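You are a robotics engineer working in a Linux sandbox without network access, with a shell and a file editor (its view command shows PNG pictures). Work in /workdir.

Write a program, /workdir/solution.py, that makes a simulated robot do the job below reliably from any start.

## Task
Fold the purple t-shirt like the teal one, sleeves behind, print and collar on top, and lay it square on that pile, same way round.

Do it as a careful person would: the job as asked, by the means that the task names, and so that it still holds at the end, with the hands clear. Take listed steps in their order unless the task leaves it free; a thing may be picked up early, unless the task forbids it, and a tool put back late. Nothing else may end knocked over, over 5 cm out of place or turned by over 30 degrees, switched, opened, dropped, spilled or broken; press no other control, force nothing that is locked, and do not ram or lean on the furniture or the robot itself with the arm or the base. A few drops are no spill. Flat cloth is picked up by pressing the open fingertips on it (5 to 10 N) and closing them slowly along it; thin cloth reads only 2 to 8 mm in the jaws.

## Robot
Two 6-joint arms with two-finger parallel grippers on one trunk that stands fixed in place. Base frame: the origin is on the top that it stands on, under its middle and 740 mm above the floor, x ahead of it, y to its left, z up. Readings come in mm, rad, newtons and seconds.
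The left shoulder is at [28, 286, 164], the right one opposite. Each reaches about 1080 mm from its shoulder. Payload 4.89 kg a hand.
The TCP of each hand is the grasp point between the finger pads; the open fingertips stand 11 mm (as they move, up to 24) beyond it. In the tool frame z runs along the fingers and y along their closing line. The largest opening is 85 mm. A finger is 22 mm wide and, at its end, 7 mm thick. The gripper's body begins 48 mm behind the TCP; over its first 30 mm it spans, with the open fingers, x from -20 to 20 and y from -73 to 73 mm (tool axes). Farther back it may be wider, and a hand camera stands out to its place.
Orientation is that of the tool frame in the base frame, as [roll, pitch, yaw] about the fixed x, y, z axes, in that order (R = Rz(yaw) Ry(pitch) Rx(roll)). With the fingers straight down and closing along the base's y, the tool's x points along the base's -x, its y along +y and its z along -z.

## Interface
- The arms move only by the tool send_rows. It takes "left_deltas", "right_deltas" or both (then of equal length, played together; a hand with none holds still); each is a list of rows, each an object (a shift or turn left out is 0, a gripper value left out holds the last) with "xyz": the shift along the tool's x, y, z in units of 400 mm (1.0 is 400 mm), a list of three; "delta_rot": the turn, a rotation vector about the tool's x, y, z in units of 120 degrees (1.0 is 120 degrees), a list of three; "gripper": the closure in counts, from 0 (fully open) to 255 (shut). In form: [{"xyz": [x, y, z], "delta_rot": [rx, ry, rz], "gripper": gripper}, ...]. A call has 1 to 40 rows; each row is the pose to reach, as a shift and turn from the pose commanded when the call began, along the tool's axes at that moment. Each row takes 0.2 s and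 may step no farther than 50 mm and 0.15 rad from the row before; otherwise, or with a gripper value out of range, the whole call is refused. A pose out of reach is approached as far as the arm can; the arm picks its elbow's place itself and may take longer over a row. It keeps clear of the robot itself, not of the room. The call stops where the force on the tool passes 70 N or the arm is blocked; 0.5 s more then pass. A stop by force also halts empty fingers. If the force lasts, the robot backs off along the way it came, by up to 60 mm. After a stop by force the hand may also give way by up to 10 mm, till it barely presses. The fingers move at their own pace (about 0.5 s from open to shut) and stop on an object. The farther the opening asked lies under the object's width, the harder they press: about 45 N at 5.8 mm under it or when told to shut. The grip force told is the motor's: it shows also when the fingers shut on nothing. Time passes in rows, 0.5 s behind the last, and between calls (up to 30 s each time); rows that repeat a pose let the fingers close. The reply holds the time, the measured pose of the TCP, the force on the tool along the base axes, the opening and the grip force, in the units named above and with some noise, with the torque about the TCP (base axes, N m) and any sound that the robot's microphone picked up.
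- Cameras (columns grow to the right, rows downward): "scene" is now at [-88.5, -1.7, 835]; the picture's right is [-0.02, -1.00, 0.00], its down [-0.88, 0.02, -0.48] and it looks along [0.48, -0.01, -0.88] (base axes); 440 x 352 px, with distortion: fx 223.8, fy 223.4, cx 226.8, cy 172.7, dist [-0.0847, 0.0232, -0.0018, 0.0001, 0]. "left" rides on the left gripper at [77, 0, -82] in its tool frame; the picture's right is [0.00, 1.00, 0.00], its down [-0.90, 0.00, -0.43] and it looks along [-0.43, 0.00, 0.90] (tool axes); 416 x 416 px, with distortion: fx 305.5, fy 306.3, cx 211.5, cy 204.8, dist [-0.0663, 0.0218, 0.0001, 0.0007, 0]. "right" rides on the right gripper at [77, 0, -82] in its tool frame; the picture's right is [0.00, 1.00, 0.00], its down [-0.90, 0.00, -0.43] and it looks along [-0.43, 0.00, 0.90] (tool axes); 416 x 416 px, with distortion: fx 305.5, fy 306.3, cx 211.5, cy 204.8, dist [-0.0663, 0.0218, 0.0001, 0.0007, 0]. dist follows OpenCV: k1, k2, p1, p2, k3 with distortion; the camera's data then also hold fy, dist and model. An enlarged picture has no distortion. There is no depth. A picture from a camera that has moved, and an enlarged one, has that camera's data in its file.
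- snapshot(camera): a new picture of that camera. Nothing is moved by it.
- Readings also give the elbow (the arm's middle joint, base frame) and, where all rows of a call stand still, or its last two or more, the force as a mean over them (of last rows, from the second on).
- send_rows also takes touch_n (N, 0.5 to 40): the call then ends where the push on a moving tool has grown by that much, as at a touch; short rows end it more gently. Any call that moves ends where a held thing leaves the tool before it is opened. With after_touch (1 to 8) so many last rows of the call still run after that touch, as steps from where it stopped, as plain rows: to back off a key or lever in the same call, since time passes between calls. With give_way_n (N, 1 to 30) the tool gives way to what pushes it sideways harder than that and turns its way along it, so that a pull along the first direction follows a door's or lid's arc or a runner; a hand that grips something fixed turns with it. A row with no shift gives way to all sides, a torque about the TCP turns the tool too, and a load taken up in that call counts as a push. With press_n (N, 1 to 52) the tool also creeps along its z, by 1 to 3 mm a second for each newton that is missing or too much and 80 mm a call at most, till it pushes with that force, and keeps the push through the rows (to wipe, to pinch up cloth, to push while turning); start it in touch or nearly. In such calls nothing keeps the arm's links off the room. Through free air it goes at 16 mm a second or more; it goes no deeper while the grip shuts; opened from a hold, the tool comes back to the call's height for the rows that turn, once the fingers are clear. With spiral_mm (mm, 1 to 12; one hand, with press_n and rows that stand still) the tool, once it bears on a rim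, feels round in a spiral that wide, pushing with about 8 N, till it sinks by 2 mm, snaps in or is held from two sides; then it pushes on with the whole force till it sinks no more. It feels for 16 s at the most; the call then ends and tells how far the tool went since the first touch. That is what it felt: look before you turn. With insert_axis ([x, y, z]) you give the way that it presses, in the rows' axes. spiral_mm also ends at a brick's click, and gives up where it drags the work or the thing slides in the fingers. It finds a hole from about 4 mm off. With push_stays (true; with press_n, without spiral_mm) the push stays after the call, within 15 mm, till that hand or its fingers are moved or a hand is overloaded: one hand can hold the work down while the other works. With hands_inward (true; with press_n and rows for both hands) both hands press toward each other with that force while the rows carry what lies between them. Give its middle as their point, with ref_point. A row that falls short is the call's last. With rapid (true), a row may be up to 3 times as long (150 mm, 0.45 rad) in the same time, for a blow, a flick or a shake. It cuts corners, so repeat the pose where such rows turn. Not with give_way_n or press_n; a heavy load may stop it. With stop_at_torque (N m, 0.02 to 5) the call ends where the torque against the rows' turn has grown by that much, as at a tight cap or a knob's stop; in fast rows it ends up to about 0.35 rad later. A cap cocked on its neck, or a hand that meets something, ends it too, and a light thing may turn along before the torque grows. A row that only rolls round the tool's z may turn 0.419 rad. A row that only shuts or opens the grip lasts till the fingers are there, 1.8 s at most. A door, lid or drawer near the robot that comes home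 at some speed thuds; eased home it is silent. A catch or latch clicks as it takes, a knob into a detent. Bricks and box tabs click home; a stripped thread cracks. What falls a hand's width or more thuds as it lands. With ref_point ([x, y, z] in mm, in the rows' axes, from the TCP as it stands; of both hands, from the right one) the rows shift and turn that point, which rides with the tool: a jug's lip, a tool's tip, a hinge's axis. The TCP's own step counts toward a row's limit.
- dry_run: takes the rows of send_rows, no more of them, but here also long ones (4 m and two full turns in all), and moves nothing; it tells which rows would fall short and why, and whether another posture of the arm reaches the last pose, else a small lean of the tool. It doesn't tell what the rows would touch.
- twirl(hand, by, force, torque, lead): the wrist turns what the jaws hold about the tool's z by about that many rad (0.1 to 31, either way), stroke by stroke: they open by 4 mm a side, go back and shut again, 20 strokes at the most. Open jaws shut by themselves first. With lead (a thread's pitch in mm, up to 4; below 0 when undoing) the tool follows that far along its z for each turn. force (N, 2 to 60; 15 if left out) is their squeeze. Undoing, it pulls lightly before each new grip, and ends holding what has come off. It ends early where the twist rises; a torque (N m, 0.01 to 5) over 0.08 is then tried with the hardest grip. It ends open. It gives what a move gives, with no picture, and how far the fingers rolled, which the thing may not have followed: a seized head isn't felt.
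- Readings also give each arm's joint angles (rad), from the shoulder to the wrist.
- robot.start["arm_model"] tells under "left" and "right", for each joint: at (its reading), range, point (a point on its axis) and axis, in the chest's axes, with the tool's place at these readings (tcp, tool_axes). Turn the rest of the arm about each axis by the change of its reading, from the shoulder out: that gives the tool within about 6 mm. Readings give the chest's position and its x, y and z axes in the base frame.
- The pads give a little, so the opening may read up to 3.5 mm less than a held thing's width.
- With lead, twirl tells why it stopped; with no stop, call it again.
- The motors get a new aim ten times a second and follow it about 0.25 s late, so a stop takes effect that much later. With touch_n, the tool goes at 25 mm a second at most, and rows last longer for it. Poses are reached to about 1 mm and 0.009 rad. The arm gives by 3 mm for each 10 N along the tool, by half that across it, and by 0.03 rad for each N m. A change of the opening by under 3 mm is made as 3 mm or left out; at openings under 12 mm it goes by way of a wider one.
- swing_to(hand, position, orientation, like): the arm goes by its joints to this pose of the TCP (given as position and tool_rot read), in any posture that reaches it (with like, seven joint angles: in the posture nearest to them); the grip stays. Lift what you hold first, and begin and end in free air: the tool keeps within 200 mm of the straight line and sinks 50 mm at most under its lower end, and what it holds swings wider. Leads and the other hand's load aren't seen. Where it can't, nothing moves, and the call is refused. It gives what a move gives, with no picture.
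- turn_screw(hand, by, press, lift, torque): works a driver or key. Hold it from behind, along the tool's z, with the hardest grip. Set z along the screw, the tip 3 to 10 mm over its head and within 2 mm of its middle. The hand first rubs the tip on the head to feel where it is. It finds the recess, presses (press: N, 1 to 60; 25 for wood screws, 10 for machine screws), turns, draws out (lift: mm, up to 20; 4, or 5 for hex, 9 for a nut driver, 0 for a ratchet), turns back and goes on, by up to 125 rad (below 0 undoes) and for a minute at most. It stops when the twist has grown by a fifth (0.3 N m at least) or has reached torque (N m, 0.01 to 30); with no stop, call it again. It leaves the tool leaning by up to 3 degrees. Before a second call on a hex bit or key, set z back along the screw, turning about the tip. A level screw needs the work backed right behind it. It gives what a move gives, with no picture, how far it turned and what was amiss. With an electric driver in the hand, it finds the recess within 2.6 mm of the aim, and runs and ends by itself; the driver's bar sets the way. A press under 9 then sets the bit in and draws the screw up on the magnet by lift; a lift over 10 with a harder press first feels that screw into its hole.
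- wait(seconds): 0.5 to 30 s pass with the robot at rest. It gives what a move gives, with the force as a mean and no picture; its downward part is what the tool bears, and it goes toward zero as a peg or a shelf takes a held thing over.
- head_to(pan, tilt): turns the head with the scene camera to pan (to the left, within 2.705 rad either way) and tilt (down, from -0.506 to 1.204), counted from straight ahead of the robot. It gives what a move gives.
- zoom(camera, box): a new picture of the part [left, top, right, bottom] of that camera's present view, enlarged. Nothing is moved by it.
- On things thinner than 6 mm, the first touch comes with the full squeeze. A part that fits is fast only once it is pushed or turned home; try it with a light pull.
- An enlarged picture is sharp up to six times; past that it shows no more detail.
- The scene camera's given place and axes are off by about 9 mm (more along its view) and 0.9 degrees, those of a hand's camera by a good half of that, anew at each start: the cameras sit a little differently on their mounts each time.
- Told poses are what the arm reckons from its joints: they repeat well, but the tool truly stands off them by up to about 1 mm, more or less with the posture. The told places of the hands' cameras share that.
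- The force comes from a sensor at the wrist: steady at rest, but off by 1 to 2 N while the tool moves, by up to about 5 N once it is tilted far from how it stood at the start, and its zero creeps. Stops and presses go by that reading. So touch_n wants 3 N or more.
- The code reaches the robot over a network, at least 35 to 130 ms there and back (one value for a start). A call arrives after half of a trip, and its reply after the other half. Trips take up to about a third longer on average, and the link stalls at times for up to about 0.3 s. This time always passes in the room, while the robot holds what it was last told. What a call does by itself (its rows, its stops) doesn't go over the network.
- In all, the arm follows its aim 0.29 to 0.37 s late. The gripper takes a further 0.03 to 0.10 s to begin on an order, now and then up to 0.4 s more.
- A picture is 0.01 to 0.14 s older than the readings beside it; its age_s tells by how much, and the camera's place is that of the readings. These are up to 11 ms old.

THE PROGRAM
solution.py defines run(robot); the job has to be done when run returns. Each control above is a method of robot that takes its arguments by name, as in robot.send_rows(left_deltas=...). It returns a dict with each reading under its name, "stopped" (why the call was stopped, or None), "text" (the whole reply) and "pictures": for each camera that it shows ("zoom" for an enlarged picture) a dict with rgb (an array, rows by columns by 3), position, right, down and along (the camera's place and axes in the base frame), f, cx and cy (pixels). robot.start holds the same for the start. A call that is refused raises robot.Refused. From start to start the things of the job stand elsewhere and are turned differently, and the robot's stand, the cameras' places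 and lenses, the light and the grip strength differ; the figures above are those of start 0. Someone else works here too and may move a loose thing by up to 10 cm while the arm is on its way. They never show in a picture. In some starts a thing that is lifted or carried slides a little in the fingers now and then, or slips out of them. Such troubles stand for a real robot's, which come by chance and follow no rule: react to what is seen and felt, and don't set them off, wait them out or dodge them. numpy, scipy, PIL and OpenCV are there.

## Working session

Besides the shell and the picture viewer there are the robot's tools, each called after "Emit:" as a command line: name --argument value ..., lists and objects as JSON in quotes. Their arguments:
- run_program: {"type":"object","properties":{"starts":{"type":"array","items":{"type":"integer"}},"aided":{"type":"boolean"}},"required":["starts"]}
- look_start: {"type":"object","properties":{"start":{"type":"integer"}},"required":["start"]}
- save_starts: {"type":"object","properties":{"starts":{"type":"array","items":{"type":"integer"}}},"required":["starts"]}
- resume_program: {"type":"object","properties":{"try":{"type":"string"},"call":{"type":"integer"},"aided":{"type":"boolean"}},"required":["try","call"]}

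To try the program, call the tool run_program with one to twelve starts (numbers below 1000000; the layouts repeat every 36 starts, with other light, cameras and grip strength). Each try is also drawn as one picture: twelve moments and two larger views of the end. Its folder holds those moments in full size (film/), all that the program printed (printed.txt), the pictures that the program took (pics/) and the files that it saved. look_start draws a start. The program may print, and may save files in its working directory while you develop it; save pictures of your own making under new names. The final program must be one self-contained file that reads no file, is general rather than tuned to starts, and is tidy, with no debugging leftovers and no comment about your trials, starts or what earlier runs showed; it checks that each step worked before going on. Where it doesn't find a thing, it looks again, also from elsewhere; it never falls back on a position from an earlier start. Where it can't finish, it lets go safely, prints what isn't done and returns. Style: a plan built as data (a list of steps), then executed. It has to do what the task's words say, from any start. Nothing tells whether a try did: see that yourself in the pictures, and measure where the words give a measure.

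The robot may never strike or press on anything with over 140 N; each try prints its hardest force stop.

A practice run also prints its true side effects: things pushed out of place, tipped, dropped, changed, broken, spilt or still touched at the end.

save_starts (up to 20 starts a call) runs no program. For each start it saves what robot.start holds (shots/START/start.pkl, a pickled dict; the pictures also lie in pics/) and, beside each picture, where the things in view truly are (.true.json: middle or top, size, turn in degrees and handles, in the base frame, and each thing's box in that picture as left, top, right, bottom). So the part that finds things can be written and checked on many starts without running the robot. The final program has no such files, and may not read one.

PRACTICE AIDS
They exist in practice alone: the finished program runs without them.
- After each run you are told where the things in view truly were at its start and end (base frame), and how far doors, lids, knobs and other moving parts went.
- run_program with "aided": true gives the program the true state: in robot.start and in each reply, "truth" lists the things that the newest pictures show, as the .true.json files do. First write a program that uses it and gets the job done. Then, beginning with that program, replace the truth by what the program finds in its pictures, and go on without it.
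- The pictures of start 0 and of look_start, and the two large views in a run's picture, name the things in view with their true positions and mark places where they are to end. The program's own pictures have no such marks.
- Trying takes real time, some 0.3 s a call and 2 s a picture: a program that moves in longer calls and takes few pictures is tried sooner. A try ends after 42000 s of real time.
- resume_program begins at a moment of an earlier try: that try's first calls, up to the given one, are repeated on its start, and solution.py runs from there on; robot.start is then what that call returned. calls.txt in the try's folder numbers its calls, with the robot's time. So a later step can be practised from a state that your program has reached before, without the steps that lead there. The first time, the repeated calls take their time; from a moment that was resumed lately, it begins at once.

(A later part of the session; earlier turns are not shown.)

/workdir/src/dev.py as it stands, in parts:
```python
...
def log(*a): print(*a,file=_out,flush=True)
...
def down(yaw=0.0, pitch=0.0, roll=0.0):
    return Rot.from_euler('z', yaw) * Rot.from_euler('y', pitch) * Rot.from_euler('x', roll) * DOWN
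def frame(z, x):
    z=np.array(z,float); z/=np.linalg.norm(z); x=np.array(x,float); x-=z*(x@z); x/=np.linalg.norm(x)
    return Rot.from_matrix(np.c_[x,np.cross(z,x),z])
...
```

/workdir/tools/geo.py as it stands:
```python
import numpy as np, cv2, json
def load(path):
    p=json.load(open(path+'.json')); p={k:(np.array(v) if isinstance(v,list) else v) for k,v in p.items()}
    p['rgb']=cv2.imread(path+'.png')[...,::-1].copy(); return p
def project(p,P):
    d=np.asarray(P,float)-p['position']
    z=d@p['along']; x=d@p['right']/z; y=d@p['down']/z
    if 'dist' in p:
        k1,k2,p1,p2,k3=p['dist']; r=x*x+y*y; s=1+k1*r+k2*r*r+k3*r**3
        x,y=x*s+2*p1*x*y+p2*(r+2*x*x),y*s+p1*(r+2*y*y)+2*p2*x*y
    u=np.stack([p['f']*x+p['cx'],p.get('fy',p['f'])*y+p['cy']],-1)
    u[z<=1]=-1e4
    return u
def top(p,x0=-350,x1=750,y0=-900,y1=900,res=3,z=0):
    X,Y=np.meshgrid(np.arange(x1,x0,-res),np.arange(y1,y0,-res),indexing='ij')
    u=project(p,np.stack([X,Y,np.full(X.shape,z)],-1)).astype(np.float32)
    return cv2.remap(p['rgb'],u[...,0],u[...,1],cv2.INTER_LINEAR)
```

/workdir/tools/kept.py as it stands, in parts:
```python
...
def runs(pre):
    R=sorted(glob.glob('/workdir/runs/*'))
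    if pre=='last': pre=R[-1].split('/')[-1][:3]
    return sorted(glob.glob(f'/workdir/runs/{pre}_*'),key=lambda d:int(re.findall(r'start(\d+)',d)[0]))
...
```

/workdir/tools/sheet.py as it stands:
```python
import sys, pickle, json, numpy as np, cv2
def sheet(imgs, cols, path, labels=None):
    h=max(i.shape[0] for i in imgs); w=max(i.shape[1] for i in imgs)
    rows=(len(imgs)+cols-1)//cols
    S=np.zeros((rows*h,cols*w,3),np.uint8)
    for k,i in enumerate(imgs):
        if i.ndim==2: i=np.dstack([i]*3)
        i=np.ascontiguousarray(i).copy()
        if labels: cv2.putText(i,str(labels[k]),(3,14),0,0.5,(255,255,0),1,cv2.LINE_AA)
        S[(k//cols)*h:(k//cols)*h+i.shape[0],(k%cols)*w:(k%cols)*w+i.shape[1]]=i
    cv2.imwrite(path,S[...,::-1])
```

View /workdir/view/b.png

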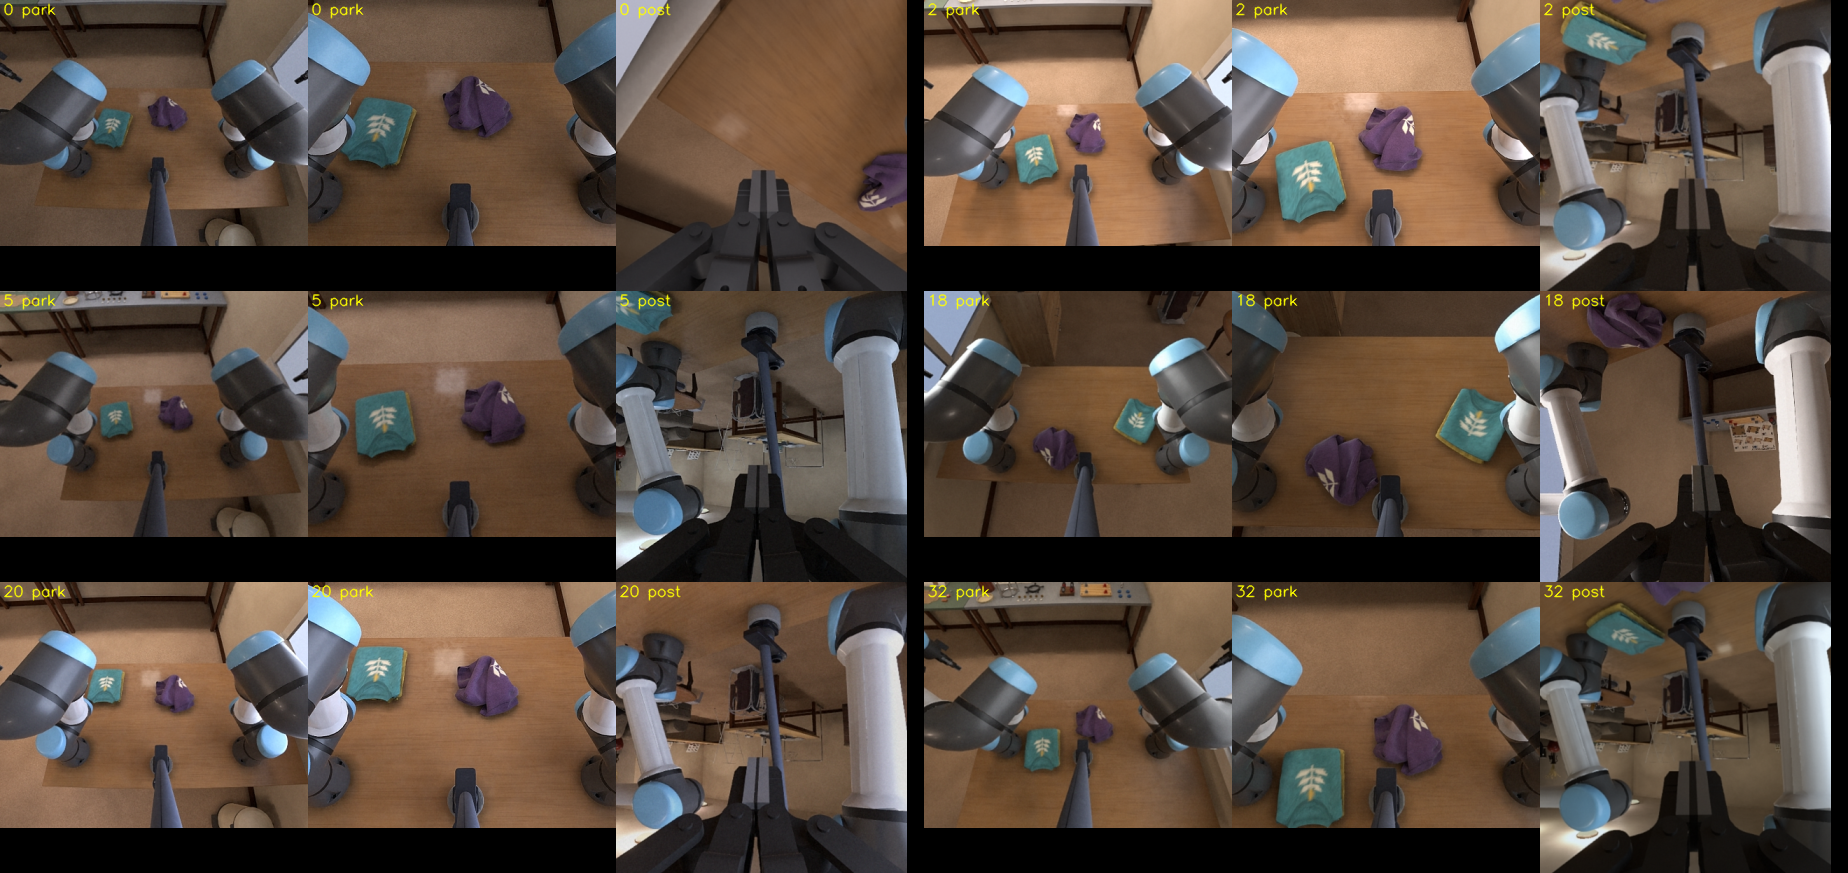

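View /workdir/view/a.png

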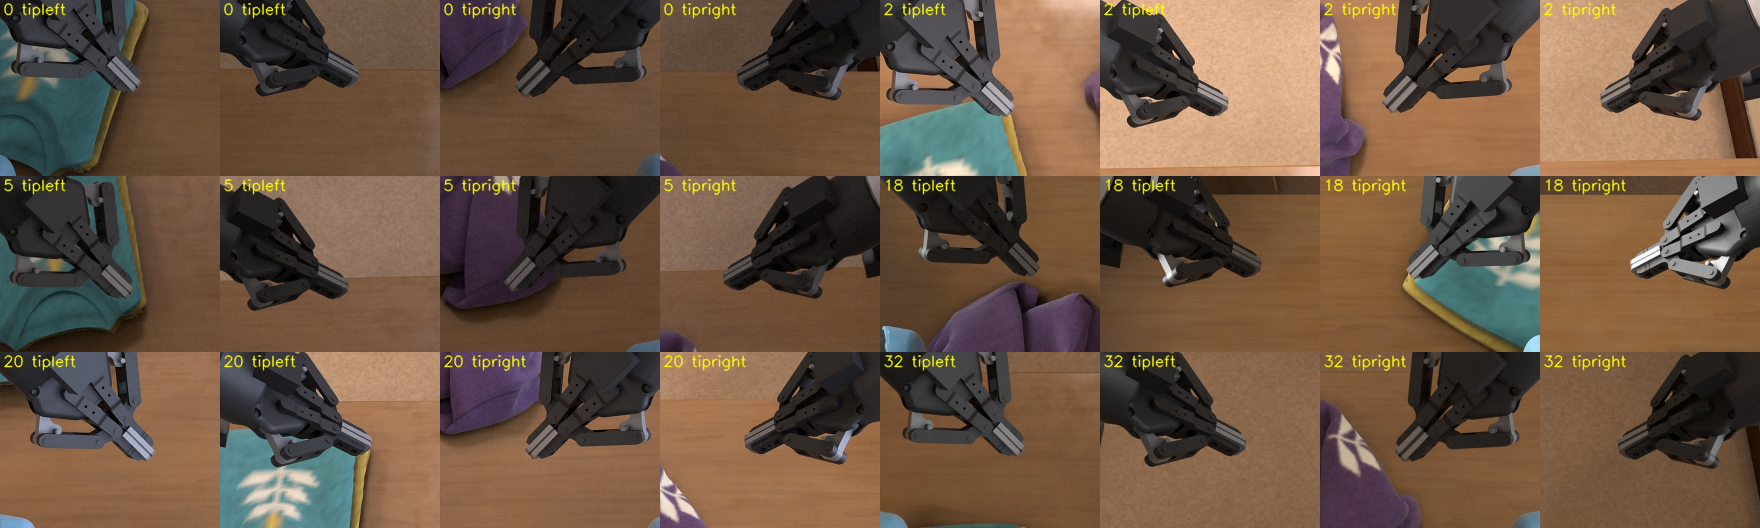

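```bash
cd /workdir; cat > tools/lay.py <<'EOF'
import sys,pickle,json; sys.path.insert(0,'/workdir/tools')
from geo import *; from sheet import *
EDGE=[575,545,445,480,625,540,480,455,635,565,565,565,440,455,610,440,505,505,660,495,610,640,600,585,595,600,495,555,485,405,505,540,355,530,545,505]
if __name__=='__main__':
    I=[]
    for n in range(36):
        p=load(f'/workdir/shots/{n}/pics/000_scene')
        I.append(top(p,-60,700,-480,480,4))
    sheet(I,6,'/workdir/view/a.png',list(range(36)))
EOF
python3 tools/lay.py; python3 - <<'EOF'
import json,glob
for n in range(36):
    T={}
    for f in glob.glob(f'/workdir/shots/{n}/pics/*.true.json'):
        t=json.load(open(f)); t=t['things'] if isinstance(t,dict) else t
        for x in t: T[x['name']]=x
    if n==0: print(T)
    print(n,[(k.split()[-2],[int(v) for v in x.get('centre',[0])[:2]],x.get('yaw')) for k,x in T.items() if 'yellow' not in k],end=' | ')
EOF
```

```text
{'purple t-shirt': {'name': 'purple t-shirt', 'centre': [348.0, -59.0, 24.0], 'corners': [[393.0, 62.0, 12.0], [244.0, -83.0, 11.0], [325.0, -174.0, 1.0], [461.0, -14.0, 27.0]], 'top_z': 68.0, 'own_corners': [[372.0, -40.0, 1.0], [347.0, -38.0, 1.0], [313.0, -101.0, 1.0], [328.0, 21.0, 7.0]], 'lies_open': 0.23, 'neck': [373.0, -114.0, 10.0], 'box': [-3, -12, 119, 67]}, 'folded teal t-shirt': {'name': 'folded teal t-shirt', 'centre': [256.0, 260.0, 31.0], 'size': [189.0, 229.0, 21.0], 'yaw': 77.0, 'tilt': 0, 'foot_top_z': [21.0, 42.0]}, 'folded yellow t-shirt': {'name': 'folded yellow t-shirt', 'centre': [257.0, 259.0, 10.0], 'size': [189.0, 229.0, 21.0], 'yaw': 75.0, 'tilt': 0, 'foot_top_z': [-2.0, 22.0]}}
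0 [('purple', [348, -59], None), ('teal', [256, 260], 77.0)] | 1 [('purple', [293, -31], None), ('teal', [305, 244], 109.0)] | 2 [('purple', [257, -36], None)] | 3 [('purple', [320, -118], None), ('teal', [292, 219], 121.0)] | 4 [('purple', [370, -100], None), ('teal', [259, 283], 76.0)] | 5 [('purple', [320, -120], None)] | 6 [('purple', [305, -124], None), ('teal', [216, 180], 69.0)] | 7 [('purple', [233, -93], None)] | 8 [('purple', [359, -54], None), ('teal', [283, 285], 70.0)] | 9 [('purple', [410, -144], None)] | 10 [('purple', [338, -99], None), ('teal', [286, 277], 112.0)] | 11 [('purple', [295, -89], None), ('teal', [265, 300], 70.0)] | 12 [('purple', [270, -157], None), ('teal', [207, 218], 71.0)] | 13 [('purple', [236, -50], None)] | 14 [('purple', [430, -115], None), ('teal', [314, 315], 70.0)] | 15 [('purple', [229, -34], None)] | 16 [('purple', [245, 20], None), ('teal', [303, 352], 116.0)] | 17 [('purple', [314, -7], None), ('teal', [319, 313], 105.0)] | 18 [('purple', [121, 156], None)] | 19 [('purple', [271, 21], None), ('teal', [294, 344], 73.0)] | 20 [('purple', [369, -79], None), ('teal', [421, 305], 89.0)] | 21 [('purple', [131, 156], None), ('teal', [250, -232], -107.0)] | 22 [('purple', [340, -122], None), ('teal', [285, 262], 77.0)] | 23 [('purple', [366, -104], None), ('teal', [273, 276], 104.0)] | 24 [('purple', [387, -93], None), ('teal', [307, 328], 100.0)] | 25 [('purple', [420, -76], None), ('teal', [299, 276], 82.0)] | 26 [('purple', [260, 73], None), ('teal', [297, 379], 60.0)] | 27 [('purple', [297, -31], None), ('teal', [326, 311], 113.0)] | 28 [('purple', [302, 11], None)] | 29 [('purple', [156, -90], None), ('teal', [241, 245], 91.0)] | 30 [('purple', [246, -111], None), ('teal', [208, 208], 61.0)] | 31 [('purple', [283, -53], None), ('teal',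 [302, 304], 106.0)] | 32 [('purple', [179, -66], None)] | 33 [('purple', [262, -8], None), ('teal', [324, 418], 88.0)] | 34 [('purple', [286, -64], None)] | 35 [('purple', [247, -79], None), ('teal', [230, 201], 74.0)] | 
```

View /workdir/view/a.png

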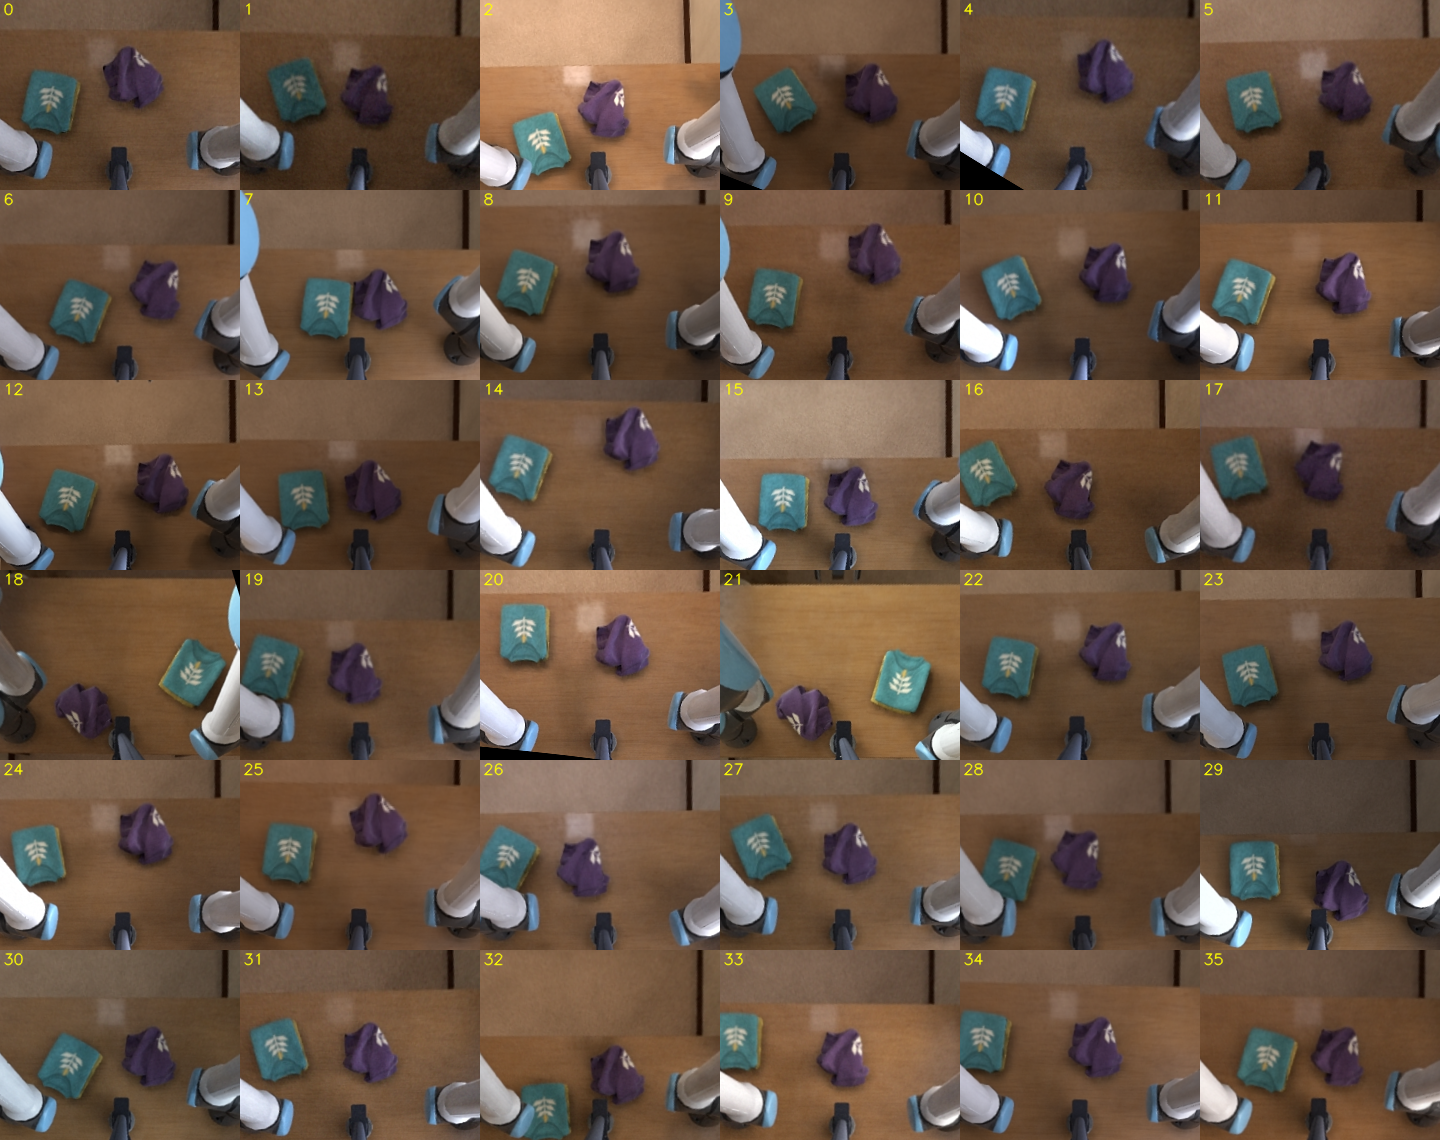

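```bash
cd /workdir; cat > /tmp/c.py <<'EOF'
import sys,pickle,json,glob; sys.path.insert(0,'/workdir/tools')
from geo import *; from sheet import *; from kept import runs
def ab(rgb):
    L=np.log(cv2.GaussianBlur(rgb.astype(np.float32),(0,0),1.0)+6); return L[...,0]-L[...,1],L[...,2]-L[...,1],L[...,1]
import itertools
I=[]
sets={'scene':[load(f'/workdir/shots/{n}/pics/000_scene')['rgb'] for n in range(36)],'hand':[load(f'/workdir/shots/{n}/pics/000_{h}')['rgb'] for n in range(36) for h in('left','right')]}
K=[k for d in runs('010')+runs('009')+runs('011') for k in pickle.load(open(d+'/kept.pkl','rb'))]
sets['hangleft']=[k['pic']['rgb'] for k in K if k['tag']=='hang' and k['cam']=='left']
sets['zscene']=[k['pic']['rgb'] for k in K if k['cam']=='zscene'][::3]
for name,S in sets.items():
    H=np.zeros((440,440))
    for rgb in S:
        a,b,g=ab(rgb); H+=np.histogram2d(-b.ravel(),a.ravel(),440,[[-1.1,1.1],[-1.1,1.1]])[0]
    im=cv2.applyColorMap((np.log1p(H)/np.log1p(H.max())*255).astype(np.uint8),cv2.COLORMAP_TURBO)[...,::-1].copy()
    for t in np.arange(-1,1.01,.2):
        k=int(220+t*200); c=(255,255,255) if abs(t)<.01 else (90,90,90)
        im[k,::3]=c; im[::3,k]=c
    I.append(im)
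sheet(I,4,'/workdir/view/a.png',list(sets))
EOF
python3 /tmp/c.py
```

```text
(no output)
```

View /workdir/view/a.png

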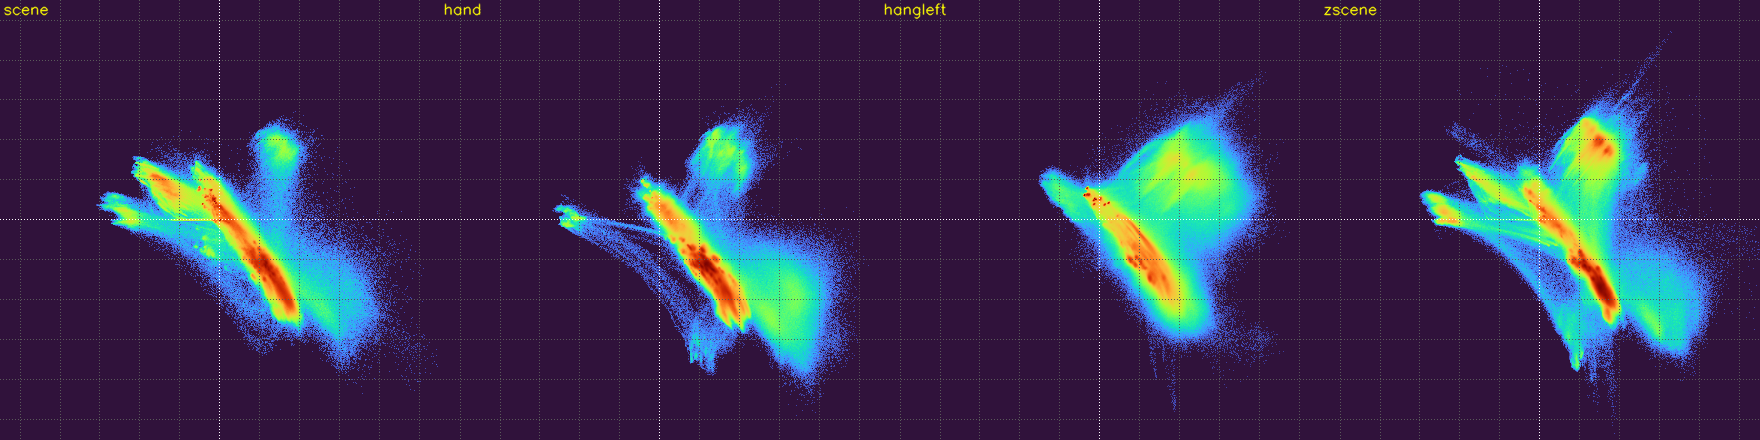

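```bash
cd /workdir; cat > /tmp/c.py <<'EOF'
import sys,pickle,json,glob; sys.path.insert(0,'/workdir/tools')
from geo import *; from sheet import *; from kept import runs
I=[]
for d in runs('011'):
    K=pickle.load(open(d+'/kept.pkl','rb')); k=[k for k in K if k['tag']=='park' and k['cam']=='zscene'][0]
    c=k['truth']['centre']; im=top(k['pic'],c[0]-170,c[0]+170,c[1]-170,c[1]+170,0.7,5)
    im=np.clip(im*(110/np.median(im[...,0])),0,255).astype(np.uint8)
    for j,p in enumerate(k['truth']['own_corners']): cv2.putText(im,str(j),(int((c[1]+170-p[1])/.7),int((c[0]+170-p[0])/.7)),0,.5,(0,255,0))
    I.append(im)
sheet(I,3,'/workdir/view/a.png')
EOF
python3 /tmp/c.py
```

```text
(no output)
```

View /workdir/view/a.png

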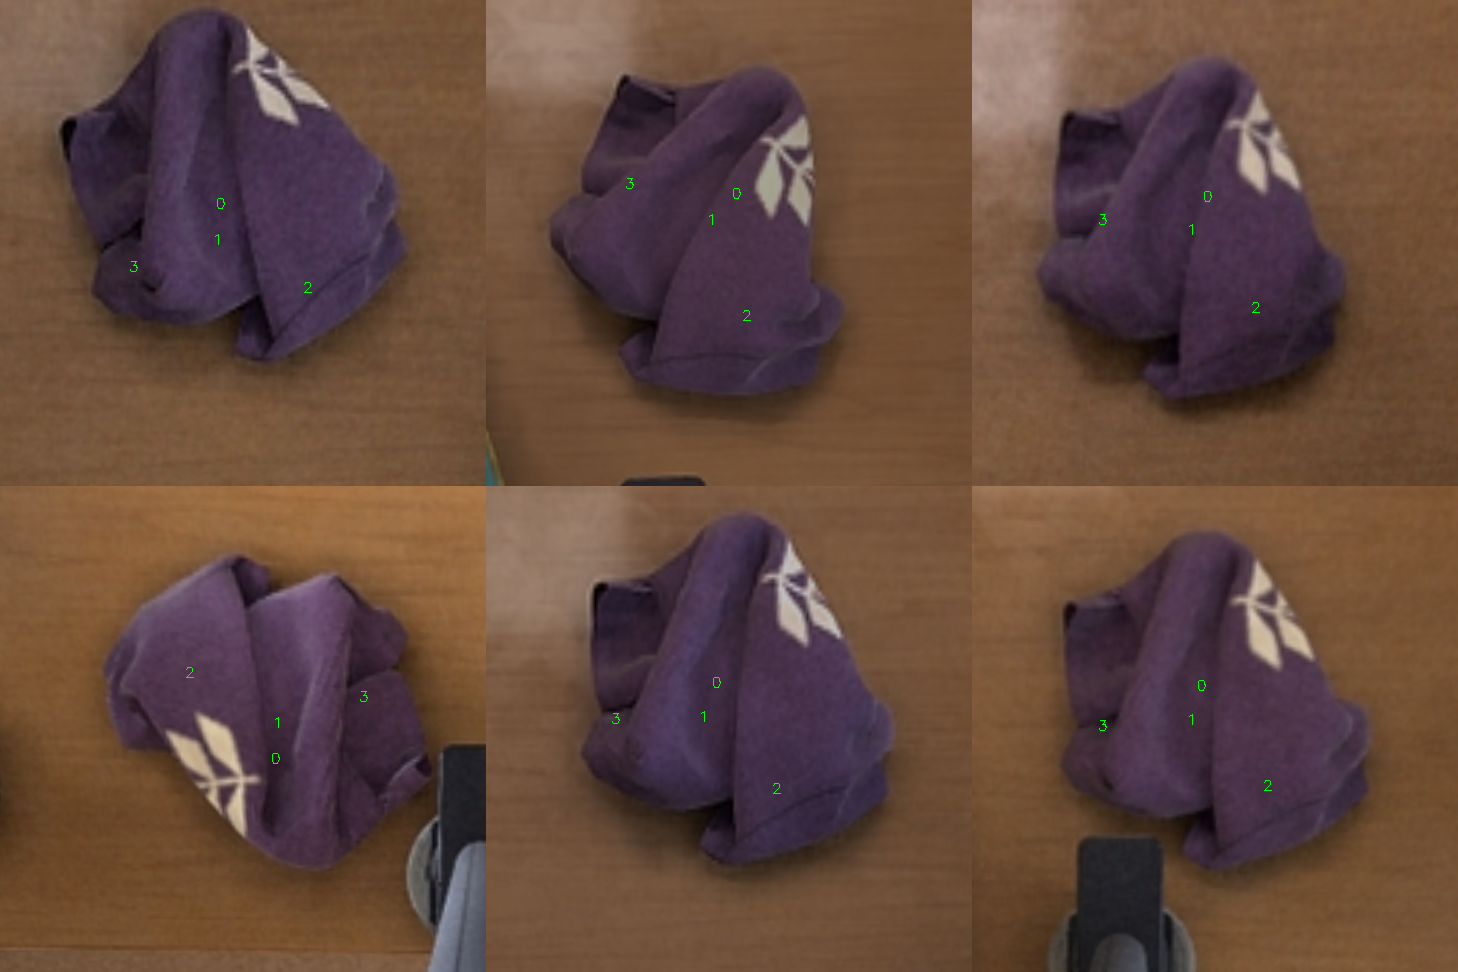

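```bash
mkdir -p /workdir/src/p && cd /workdir && cat > src/p/0_base.py <<'EOF'
"""Fold the purple t-shirt like the teal one and lay it on that pile.

The shirt is spread in the air by its two sleeves, laid out, turned onto its face by the hem,
folded (both sides, then the hem) and turned over onto the pile. Lengths are in mm and angles
in rad, in the base frame.
"""
from collections import namedtuple

import cv2
import numpy as np
from scipy import ndimage
from scipy.optimize import least_squares
from scipy.spatial.transform import Rotation

HANDS = ("left", "right")
SIDE = {"left": 1, "right": -1}
OTHER = {"left": "right", "right": "left"}
UP = np.array([0.0, 0.0, 1.0])
QUARTER = np.pi / 2

# The robot.
ARM_BASE = {hand: np.array([60.0, 420.0 * SIDE[hand], 0.0]) for hand in HANDS}
ARM_BASE_RADIUS = 76
POST_RADIUS = 55        # the camera post stands at the origin
WRIST_BACK = 242        # from the TCP back to the wrist
WRIST_ROOM = 240        # the elbow cannot bring the wrist nearer to the arm's base than this
FULL_OPENING = 85
HEAD_TILT = 0.97

# The garments.
BODY_WIDTH = 305
BODY_LENGTH = 430
SLEEVE_SPAN = 490
CUFF_TO_HEM = 335       # along the body
CLOTH_TOP = 5           # height of a shirt lying flat
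PILE_TOP = 42


class Trouble(Exception):
    """A step did not work."""


# ---------------------------------------------------------------- geometry

def vec(x, y, z=0.0):
    return np.array([x, y, z], float)


def at(point, z):
    """The point, moved to height z."""
    return vec(point[0], point[1], z)


def toward(angle):
    return vec(np.cos(angle), np.sin(angle))


def bearing(vector):
    return float(np.arctan2(vector[1], vector[0]))


def length(vector):
    return float(np.linalg.norm(vector))


def unit(vector):
    return vector / length(vector)


def wrap(angle):
    return (angle + np.pi) % (2 * np.pi) - np.pi


def aim(heading, dip=QUARTER):
    """The tool pointing along heading and dip below level, its camera on the underside.

    The fingers close level and across the heading; a dip of a quarter turn is straight down.
    """
    fingers_down = Rotation.from_matrix(np.diag([-1.0, 1.0, -1.0]))
    return Rotation.from_euler("yz", [dip - QUARTER, heading]) * fingers_down


def wrist_offset(hand, position, rotation):
    """From the arm's base to its wrist, seen from above."""
    return at(position - WRIST_BACK * rotation.apply(UP) - ARM_BASE[hand], 0)


def leaned(hand, position, rotation):
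    """The rotation, leaned away from the arm's base as far as the elbow needs."""
    for _ in range(60):
        offset = wrist_offset(hand, position, rotation)
        if length(offset) >= WRIST_ROOM:
            break
        rotation = Rotation.from_rotvec(0.015 * unit(np.cross(UP, offset))) * rotation
    return rotation


class Frame:
    """Axes on the table: u runs across the shirt (to its left), v along it."""

    def __init__(self, origin, angle):
        self.origin, self.angle = at(origin, 0), angle
        self.v, self.u = toward(angle), toward(angle + QUARTER)

    def point(self, u, v, z=0.0):
        return self.origin + u * self.u + v * self.v + z * UP

    def local(self, points):
        """The u and the v of the points."""
        offset = np.asarray(points) - self.origin
        return offset @ self.u, offset @ self.v


# ---------------------------------------------------------------- pictures

class View:
    """A picture with its camera, the mount's error (a turn and a shift) taken out."""

    def __init__(self, picture, error=np.zeros(6)):
        self.picture = picture
        self.origin = np.array(picture["position"]) + error[3:]
        axes = [picture["right"], picture["down"], picture["along"]]
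        self.axes = Rotation.from_rotvec(error[:3]).apply(axes)

    def pixel(self, points):
        local = (np.asarray(points) - self.origin) @ self.axes.T
        flat = local[..., :2] / np.maximum(local[..., 2:], 1)
        picture = self.picture
        if "dist" in picture:
            r2 = np.minimum((flat ** 2).sum(-1, keepdims=True), 2)
            flat = flat * (1 + picture["dist"][0] * r2 + picture["dist"][1] * r2 ** 2)
        focal = picture["f"], picture.get("fy", picture["f"])
        return flat * focal + (picture["cx"], picture["cy"])

    def sample(self, image, points):
        """The image's values where a grid of points appears in it; zero outside."""
        pixels = self.pixel(points).astype(np.float32)
        return cv2.remap(image.astype(np.float32), pixels[..., 0], pixels[..., 1], cv2.INTER_LINEAR)

    def tints(self):
        """Red and blue against green, which shadows hardly change, and the brightness (logs)."""
        logs = np.log(cv2.GaussianBlur(self.picture["rgb"].astype(np.float32), (0, 0), 0.8) + 6)
        return logs[..., 0] - logs[..., 1], logs[..., 2] - logs[..., 1], logs[..., 1]

    def colour(self, name):
        """Where the picture shows this colour. Wood, floor and greys have no magenta in them."""
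        red, blue, _ = self.tints()
        magenta = 1.15 * red + blue
        if name == "purple":
            return (magenta > 0.3) & (blue > -0.06)
        if name == "teal":
            return (magenta < -0.29) & (blue > -0.16)
        return (magenta < -0.16) & (blue < -0.33)


def largest(mask):
    """The mask's largest piece, with its holes filled."""
    labels, count = ndimage.label(mask)
    if count == 0:
        return mask
    return ndimage.binary_fill_holes(labels == 1 + np.argmax(np.bincount(labels.ravel())[1:]))


def disc(radius):
    size = 2 * int(round(radius)) + 1
    return cv2.getStructuringElement(cv2.MORPH_ELLIPSE, (size, size))


def morph(mask, operation, radius):
    return cv2.morphologyEx(mask.astype(np.uint8), operation, disc(radius)) > 0


def box_corners(low, high):
    return np.array([vec(x, y, z) for x in (low[0], high[0]) for y in (low[1], high[1])
                     for z in (low[2], high[2])])


def find_fingertips(picture, position, rotation):
    """The pixel at which the TCP of a shut gripper really appears, and how well it matched."""
    view = View(picture)
    red, blue, _ = view.tints()

    def outline(*parts):
        mask = np.zeros(red.shape, np.uint8)
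        for low, high in parts:
            corners = view.pixel(position + rotation.apply(box_corners(low, high)))
            cv2.fillConvexPoly(mask, cv2.convexHull(corners.round().astype(np.int32)), 1)
        return mask > 0

    body = outline(((-6, -10, -70), (6, 10, -45)))
    grey = np.hypot(red - np.median(red[body]), blue - np.median(blue[body])) < 0.14
    fingers = outline(((-11, -7, -14), (11, 7, 24)), ((-11, -13, -30), (11, 13, 6)))
    around = outline(((-17, -21, -4), (17, 21, 34))) & ~fingers
    weights = fingers / fingers.sum() - around / around.sum()
    rows, columns = ndimage.find_objects((fingers | around).astype(int))[0]
    scores = cv2.matchTemplate(grey.astype(np.float32), weights[rows, columns].astype(np.float32),
                               cv2.TM_CCORR)
    _, match, _, corner = cv2.minMaxLoc(scores)
    return view.pixel(position) + corner - (columns.start, rows.start), match


def mount_error(sightings):
    """The scene camera's error, from (picture, point, pixel) sightings of known points."""
    spread = np.array([0.012] * 3 + [7.0] * 3)

    def misfit(scaled):
        misses = [(View(picture, scaled * spread).pixel(point) - pixel) * 600 / picture["f"]
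                  for picture, point, pixel in sightings]
        return np.concatenate(misses + [scaled])

    return least_squares(misfit, np.zeros(6), loss="soft_l1", f_scale=2).x * spread

EOF
cat > /tmp/c.py <<'EOF'
import sys,pickle,json,glob; sys.path.insert(0,'/workdir/tools')
from sheet import *; from kept import runs
exec(open('/workdir/src/p/0_base.py').read())
I=[]
for d in runs('011'):
    K=pickle.load(open(d+'/kept.pkl','rb')); S=[]
    for k in K:
        if k['tag'].startswith('tip') and k['cam']=='zscene':
            p,q=k['cmd'][k['tag'][3:]]; px,m=find_fingertips(k['pic'],p,q); S.append((k['pic'],p,px))
            v=View(k['pic']); sh=px-v.pixel(p); im=np.clip(k['pic']['rgb']*1.5,0,255).astype(np.uint8)
            for lo,hi in (((-11, -7, -14), (11, 7, 24)), ((-11, -13, -30), (11, 13, 6))):
                c=v.pixel(p+q.apply(box_corners(lo,hi)))+sh; cv2.polylines(im,[cv2.convexHull(c.round().astype(np.int32))],True,(0,255,0))
            x,y=px.astype(int); I.append(cv2.resize(im[y-70:y+70,x-80:x+80],None,fx=1.4,fy=1.4)); print(round(m,2),(sh*750/k['pic']['f']).round(1),end=' ')
    e=mount_error(S); print('\n',d[-8:],np.degrees(e[:3]).round(2),e[3:].round(1),[((View(a,e).pixel(b)-c)*750/a['f']).round(1) for a,b,c in S])
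    pickle.dump(e,open(d+'/err.pkl','wb'))
print(K[1]['pic'].keys(), K[1]['pic']['rgb'].shape,K[1]['pic']['cx'],K[1]['pic']['cy'])
sheet(I,8,'/workdir/view/a.png')
EOF
python3 /tmp/c.py
```

```text
0.89 [ -7.4 -18.1] 0.9 [ -7.6 -20.2] 0.85 [  0.5 -15.8] 0.86 [  1.3 -18.8] 
 1_start0 [-0.3   0.61  0.1 ] [ -0.7  -0.5 -19.3] [array([0.3, 0.9]), array([ 0.7, -0.4]), array([-0.7, -0.3]), array([-0.3, -0.1])]
0.89 [-13.4   4.6] 0.9 [-16.1   6.3] 0.84 [-10.1  -0.9] 0.9 [-14.8   1.3] 
 1_start2 [-0.29 -0.55 -1.22] [-2.9 -1.8 -4.7] [array([0.6, 0.8]), array([ 0.6, -0.9]), array([-1.2,  1. ]), array([ 0. , -0.9])]
0.88 [-10.9   7.6] 0.89 [-13.    9.8] 0.86 [-9.9  0.9] 0.85 [-12.5   2.2] 
 1_start5 [ 0.16 -0.51 -1.16] [-1.6 -5.8 -1.2] [array([0.7, 0.3]), array([ 0.1, -1.4]), array([0., 1.]), array([-0.7, -0.2])]
0.88 [ 13.2 -12.7] 0.88 [13.9 -9.4] 0.88 [12.3 -9.4] 0.89 [16.1 -8.5] 
 _start18 [0.57 0.32 0.81] [-5.8  1.5 -2.1] [array([0., 1.]), array([ 0.6, -1.1]), array([0.6, 0.4]), array([-1.5, -0.2])]
0.86 [ 9.3 -7. ] 0.88 [ 5.3 -5.3] 0.86 [ 9.8 -7.9] 0.87 [ 8.9 -6.6] 
 _start20 [ 0.3   0.14 -0.12] [-3.4  5.9 -4.1] [array([-0.6,  0.8]), array([ 1.8, -0.5]), array([-0.3,  0.6]), array([-0.7, -0.9])]
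0.85 [ 0.5 -8.1] 0.87 [ 0.4 -4.8] 0.85 [ 1.  -7.2] 0.88 [ 2.2 -4.9] 
 _start32 [ 0.06 -0.03  0.13] [-6.1 -0.6 -3.4] [array([0.3, 1.2]), array([ 0.7, -1.2]), array([-0.1,  0.7]), array([-1. , -0.7])]
dict_keys(['position', 'right', 'down', 'along', 'f', 'cx', 'cy', 'age_s', 'rgb']) (351, 440, 3) 220.5 169.4
```

View /workdir/view/a.png

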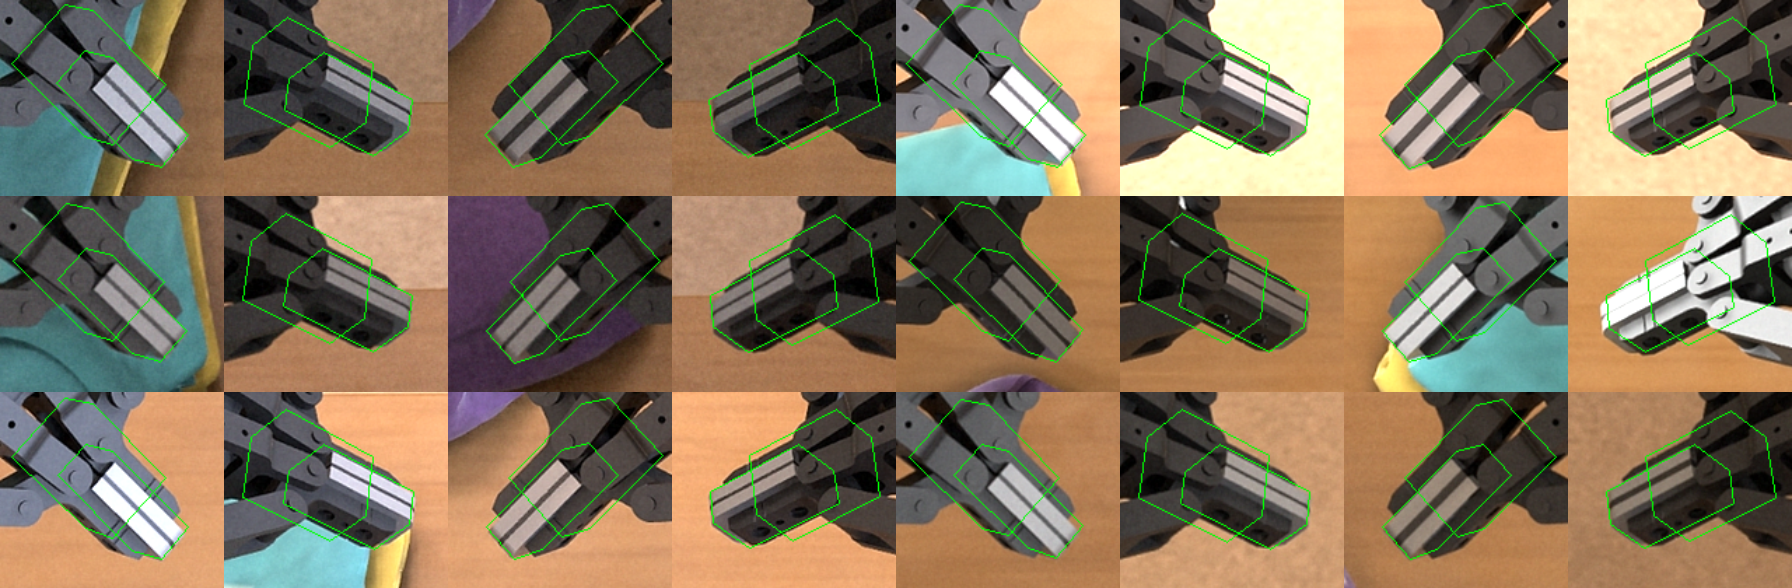

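```bash
cd /workdir && cat > src/p/1_find.py <<'EOF'

# ---------------------------------------------------------------- things on the table

class Outline:
    """What a mask in a picture covers of a level plane, as cells and as a rim of points."""

    CELL = 1.5
    GRID = np.dstack(np.meshgrid(np.arange(-150, 780, CELL), np.arange(-560, 620, CELL),
                                 [0.0], indexing="ij")).reshape(620, -1, 3)

    def __init__(self, view, mask, height):
        self.view, self.height = view, height
        self.mask = largest(morph(self.lift(mask), cv2.MORPH_OPEN, 1))
        self.cells = self.GRID[self.mask]
        self.area = len(self.cells) * self.CELL ** 2
        if self.area < 5000:
            raise Trouble("too little of it is in sight")
        rims, _ = cv2.findContours(self.mask.astype(np.uint8), cv2.RETR_EXTERNAL, cv2.CHAIN_APPROX_NONE)
        rim = max(rims, key=len)[:, 0]
        self.rim = self.GRID[rim[:, 1], rim[:, 0]]
        self.middle = self.cells.mean(0)

    def lift(self, mask):
        return self.view.sample(mask, self.GRID + self.height * UP) > 0.5

    def covers(self, points):
        index = ((np.asarray(points) - self.GRID[0, 0]) / self.CELL).round().astype(int)
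        rows, columns = self.mask.shape
        return self.mask[index[..., 0].clip(0, rows - 1), index[..., 1].clip(0, columns - 1)]

EOF
cat > /tmp/c.py <<'EOF'
import sys,pickle,json,glob; sys.path.insert(0,'/workdir/tools')
from sheet import *; from kept import runs; from geo import load; from lay import EDGE
exec(open('/workdir/src/p/0_base.py').read())
def prof(view):
    xs=np.arange(250,760,2.0); ys=np.arange(-280,281,4.0)
    G=np.stack([*np.meshgrid(xs,ys,indexing='ij'),np.zeros((len(xs),len(ys)))],-1)
    T=np.stack([view.sample(t,G) for t in view.tints()],-1)*[4,4,1]
    best=0
    out=[]
    for sl in (-0.02,0,0.02):
        G2=G.copy(); G2[...,0]+=sl*G[...,1]
        T=np.stack([view.sample(t,G2) for t in view.tints()],-1)*[4,4,1]
        D=ndimage.gaussian_filter(T,(2,2,0),order=(1,0,0))
        out.append(np.linalg.norm(np.median(D,1),axis=1))
    return xs,np.max(out,0)
I=[]
views=[(n,View(load(f'/workdir/shots/{n}/pics/000_scene'))) for n in range(36)]
for d in runs('011'):
    K=pickle.load(open(d+'/kept.pkl','rb')); views.append((int(d.split('start')[1]),View(K[1]['pic'],pickle.load(open(d+'/err.pkl','rb')))))
for n,v in views:
    xs,s=prof(v); im=np.zeros((110,len(xs),3),np.uint8)
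    for i,y in enumerate(s): cv2.line(im,(i,109),(i,109-int(y*2000)),(200,200,200))
    e=int((EDGE[n]-250)/2); im[:20,e]=(255,0,0); I.append(im)
sheet(I,7,'/workdir/view/a.png',[n for n,v in views])
EOF
python3 /tmp/c.py
```

```text
(no output)
```

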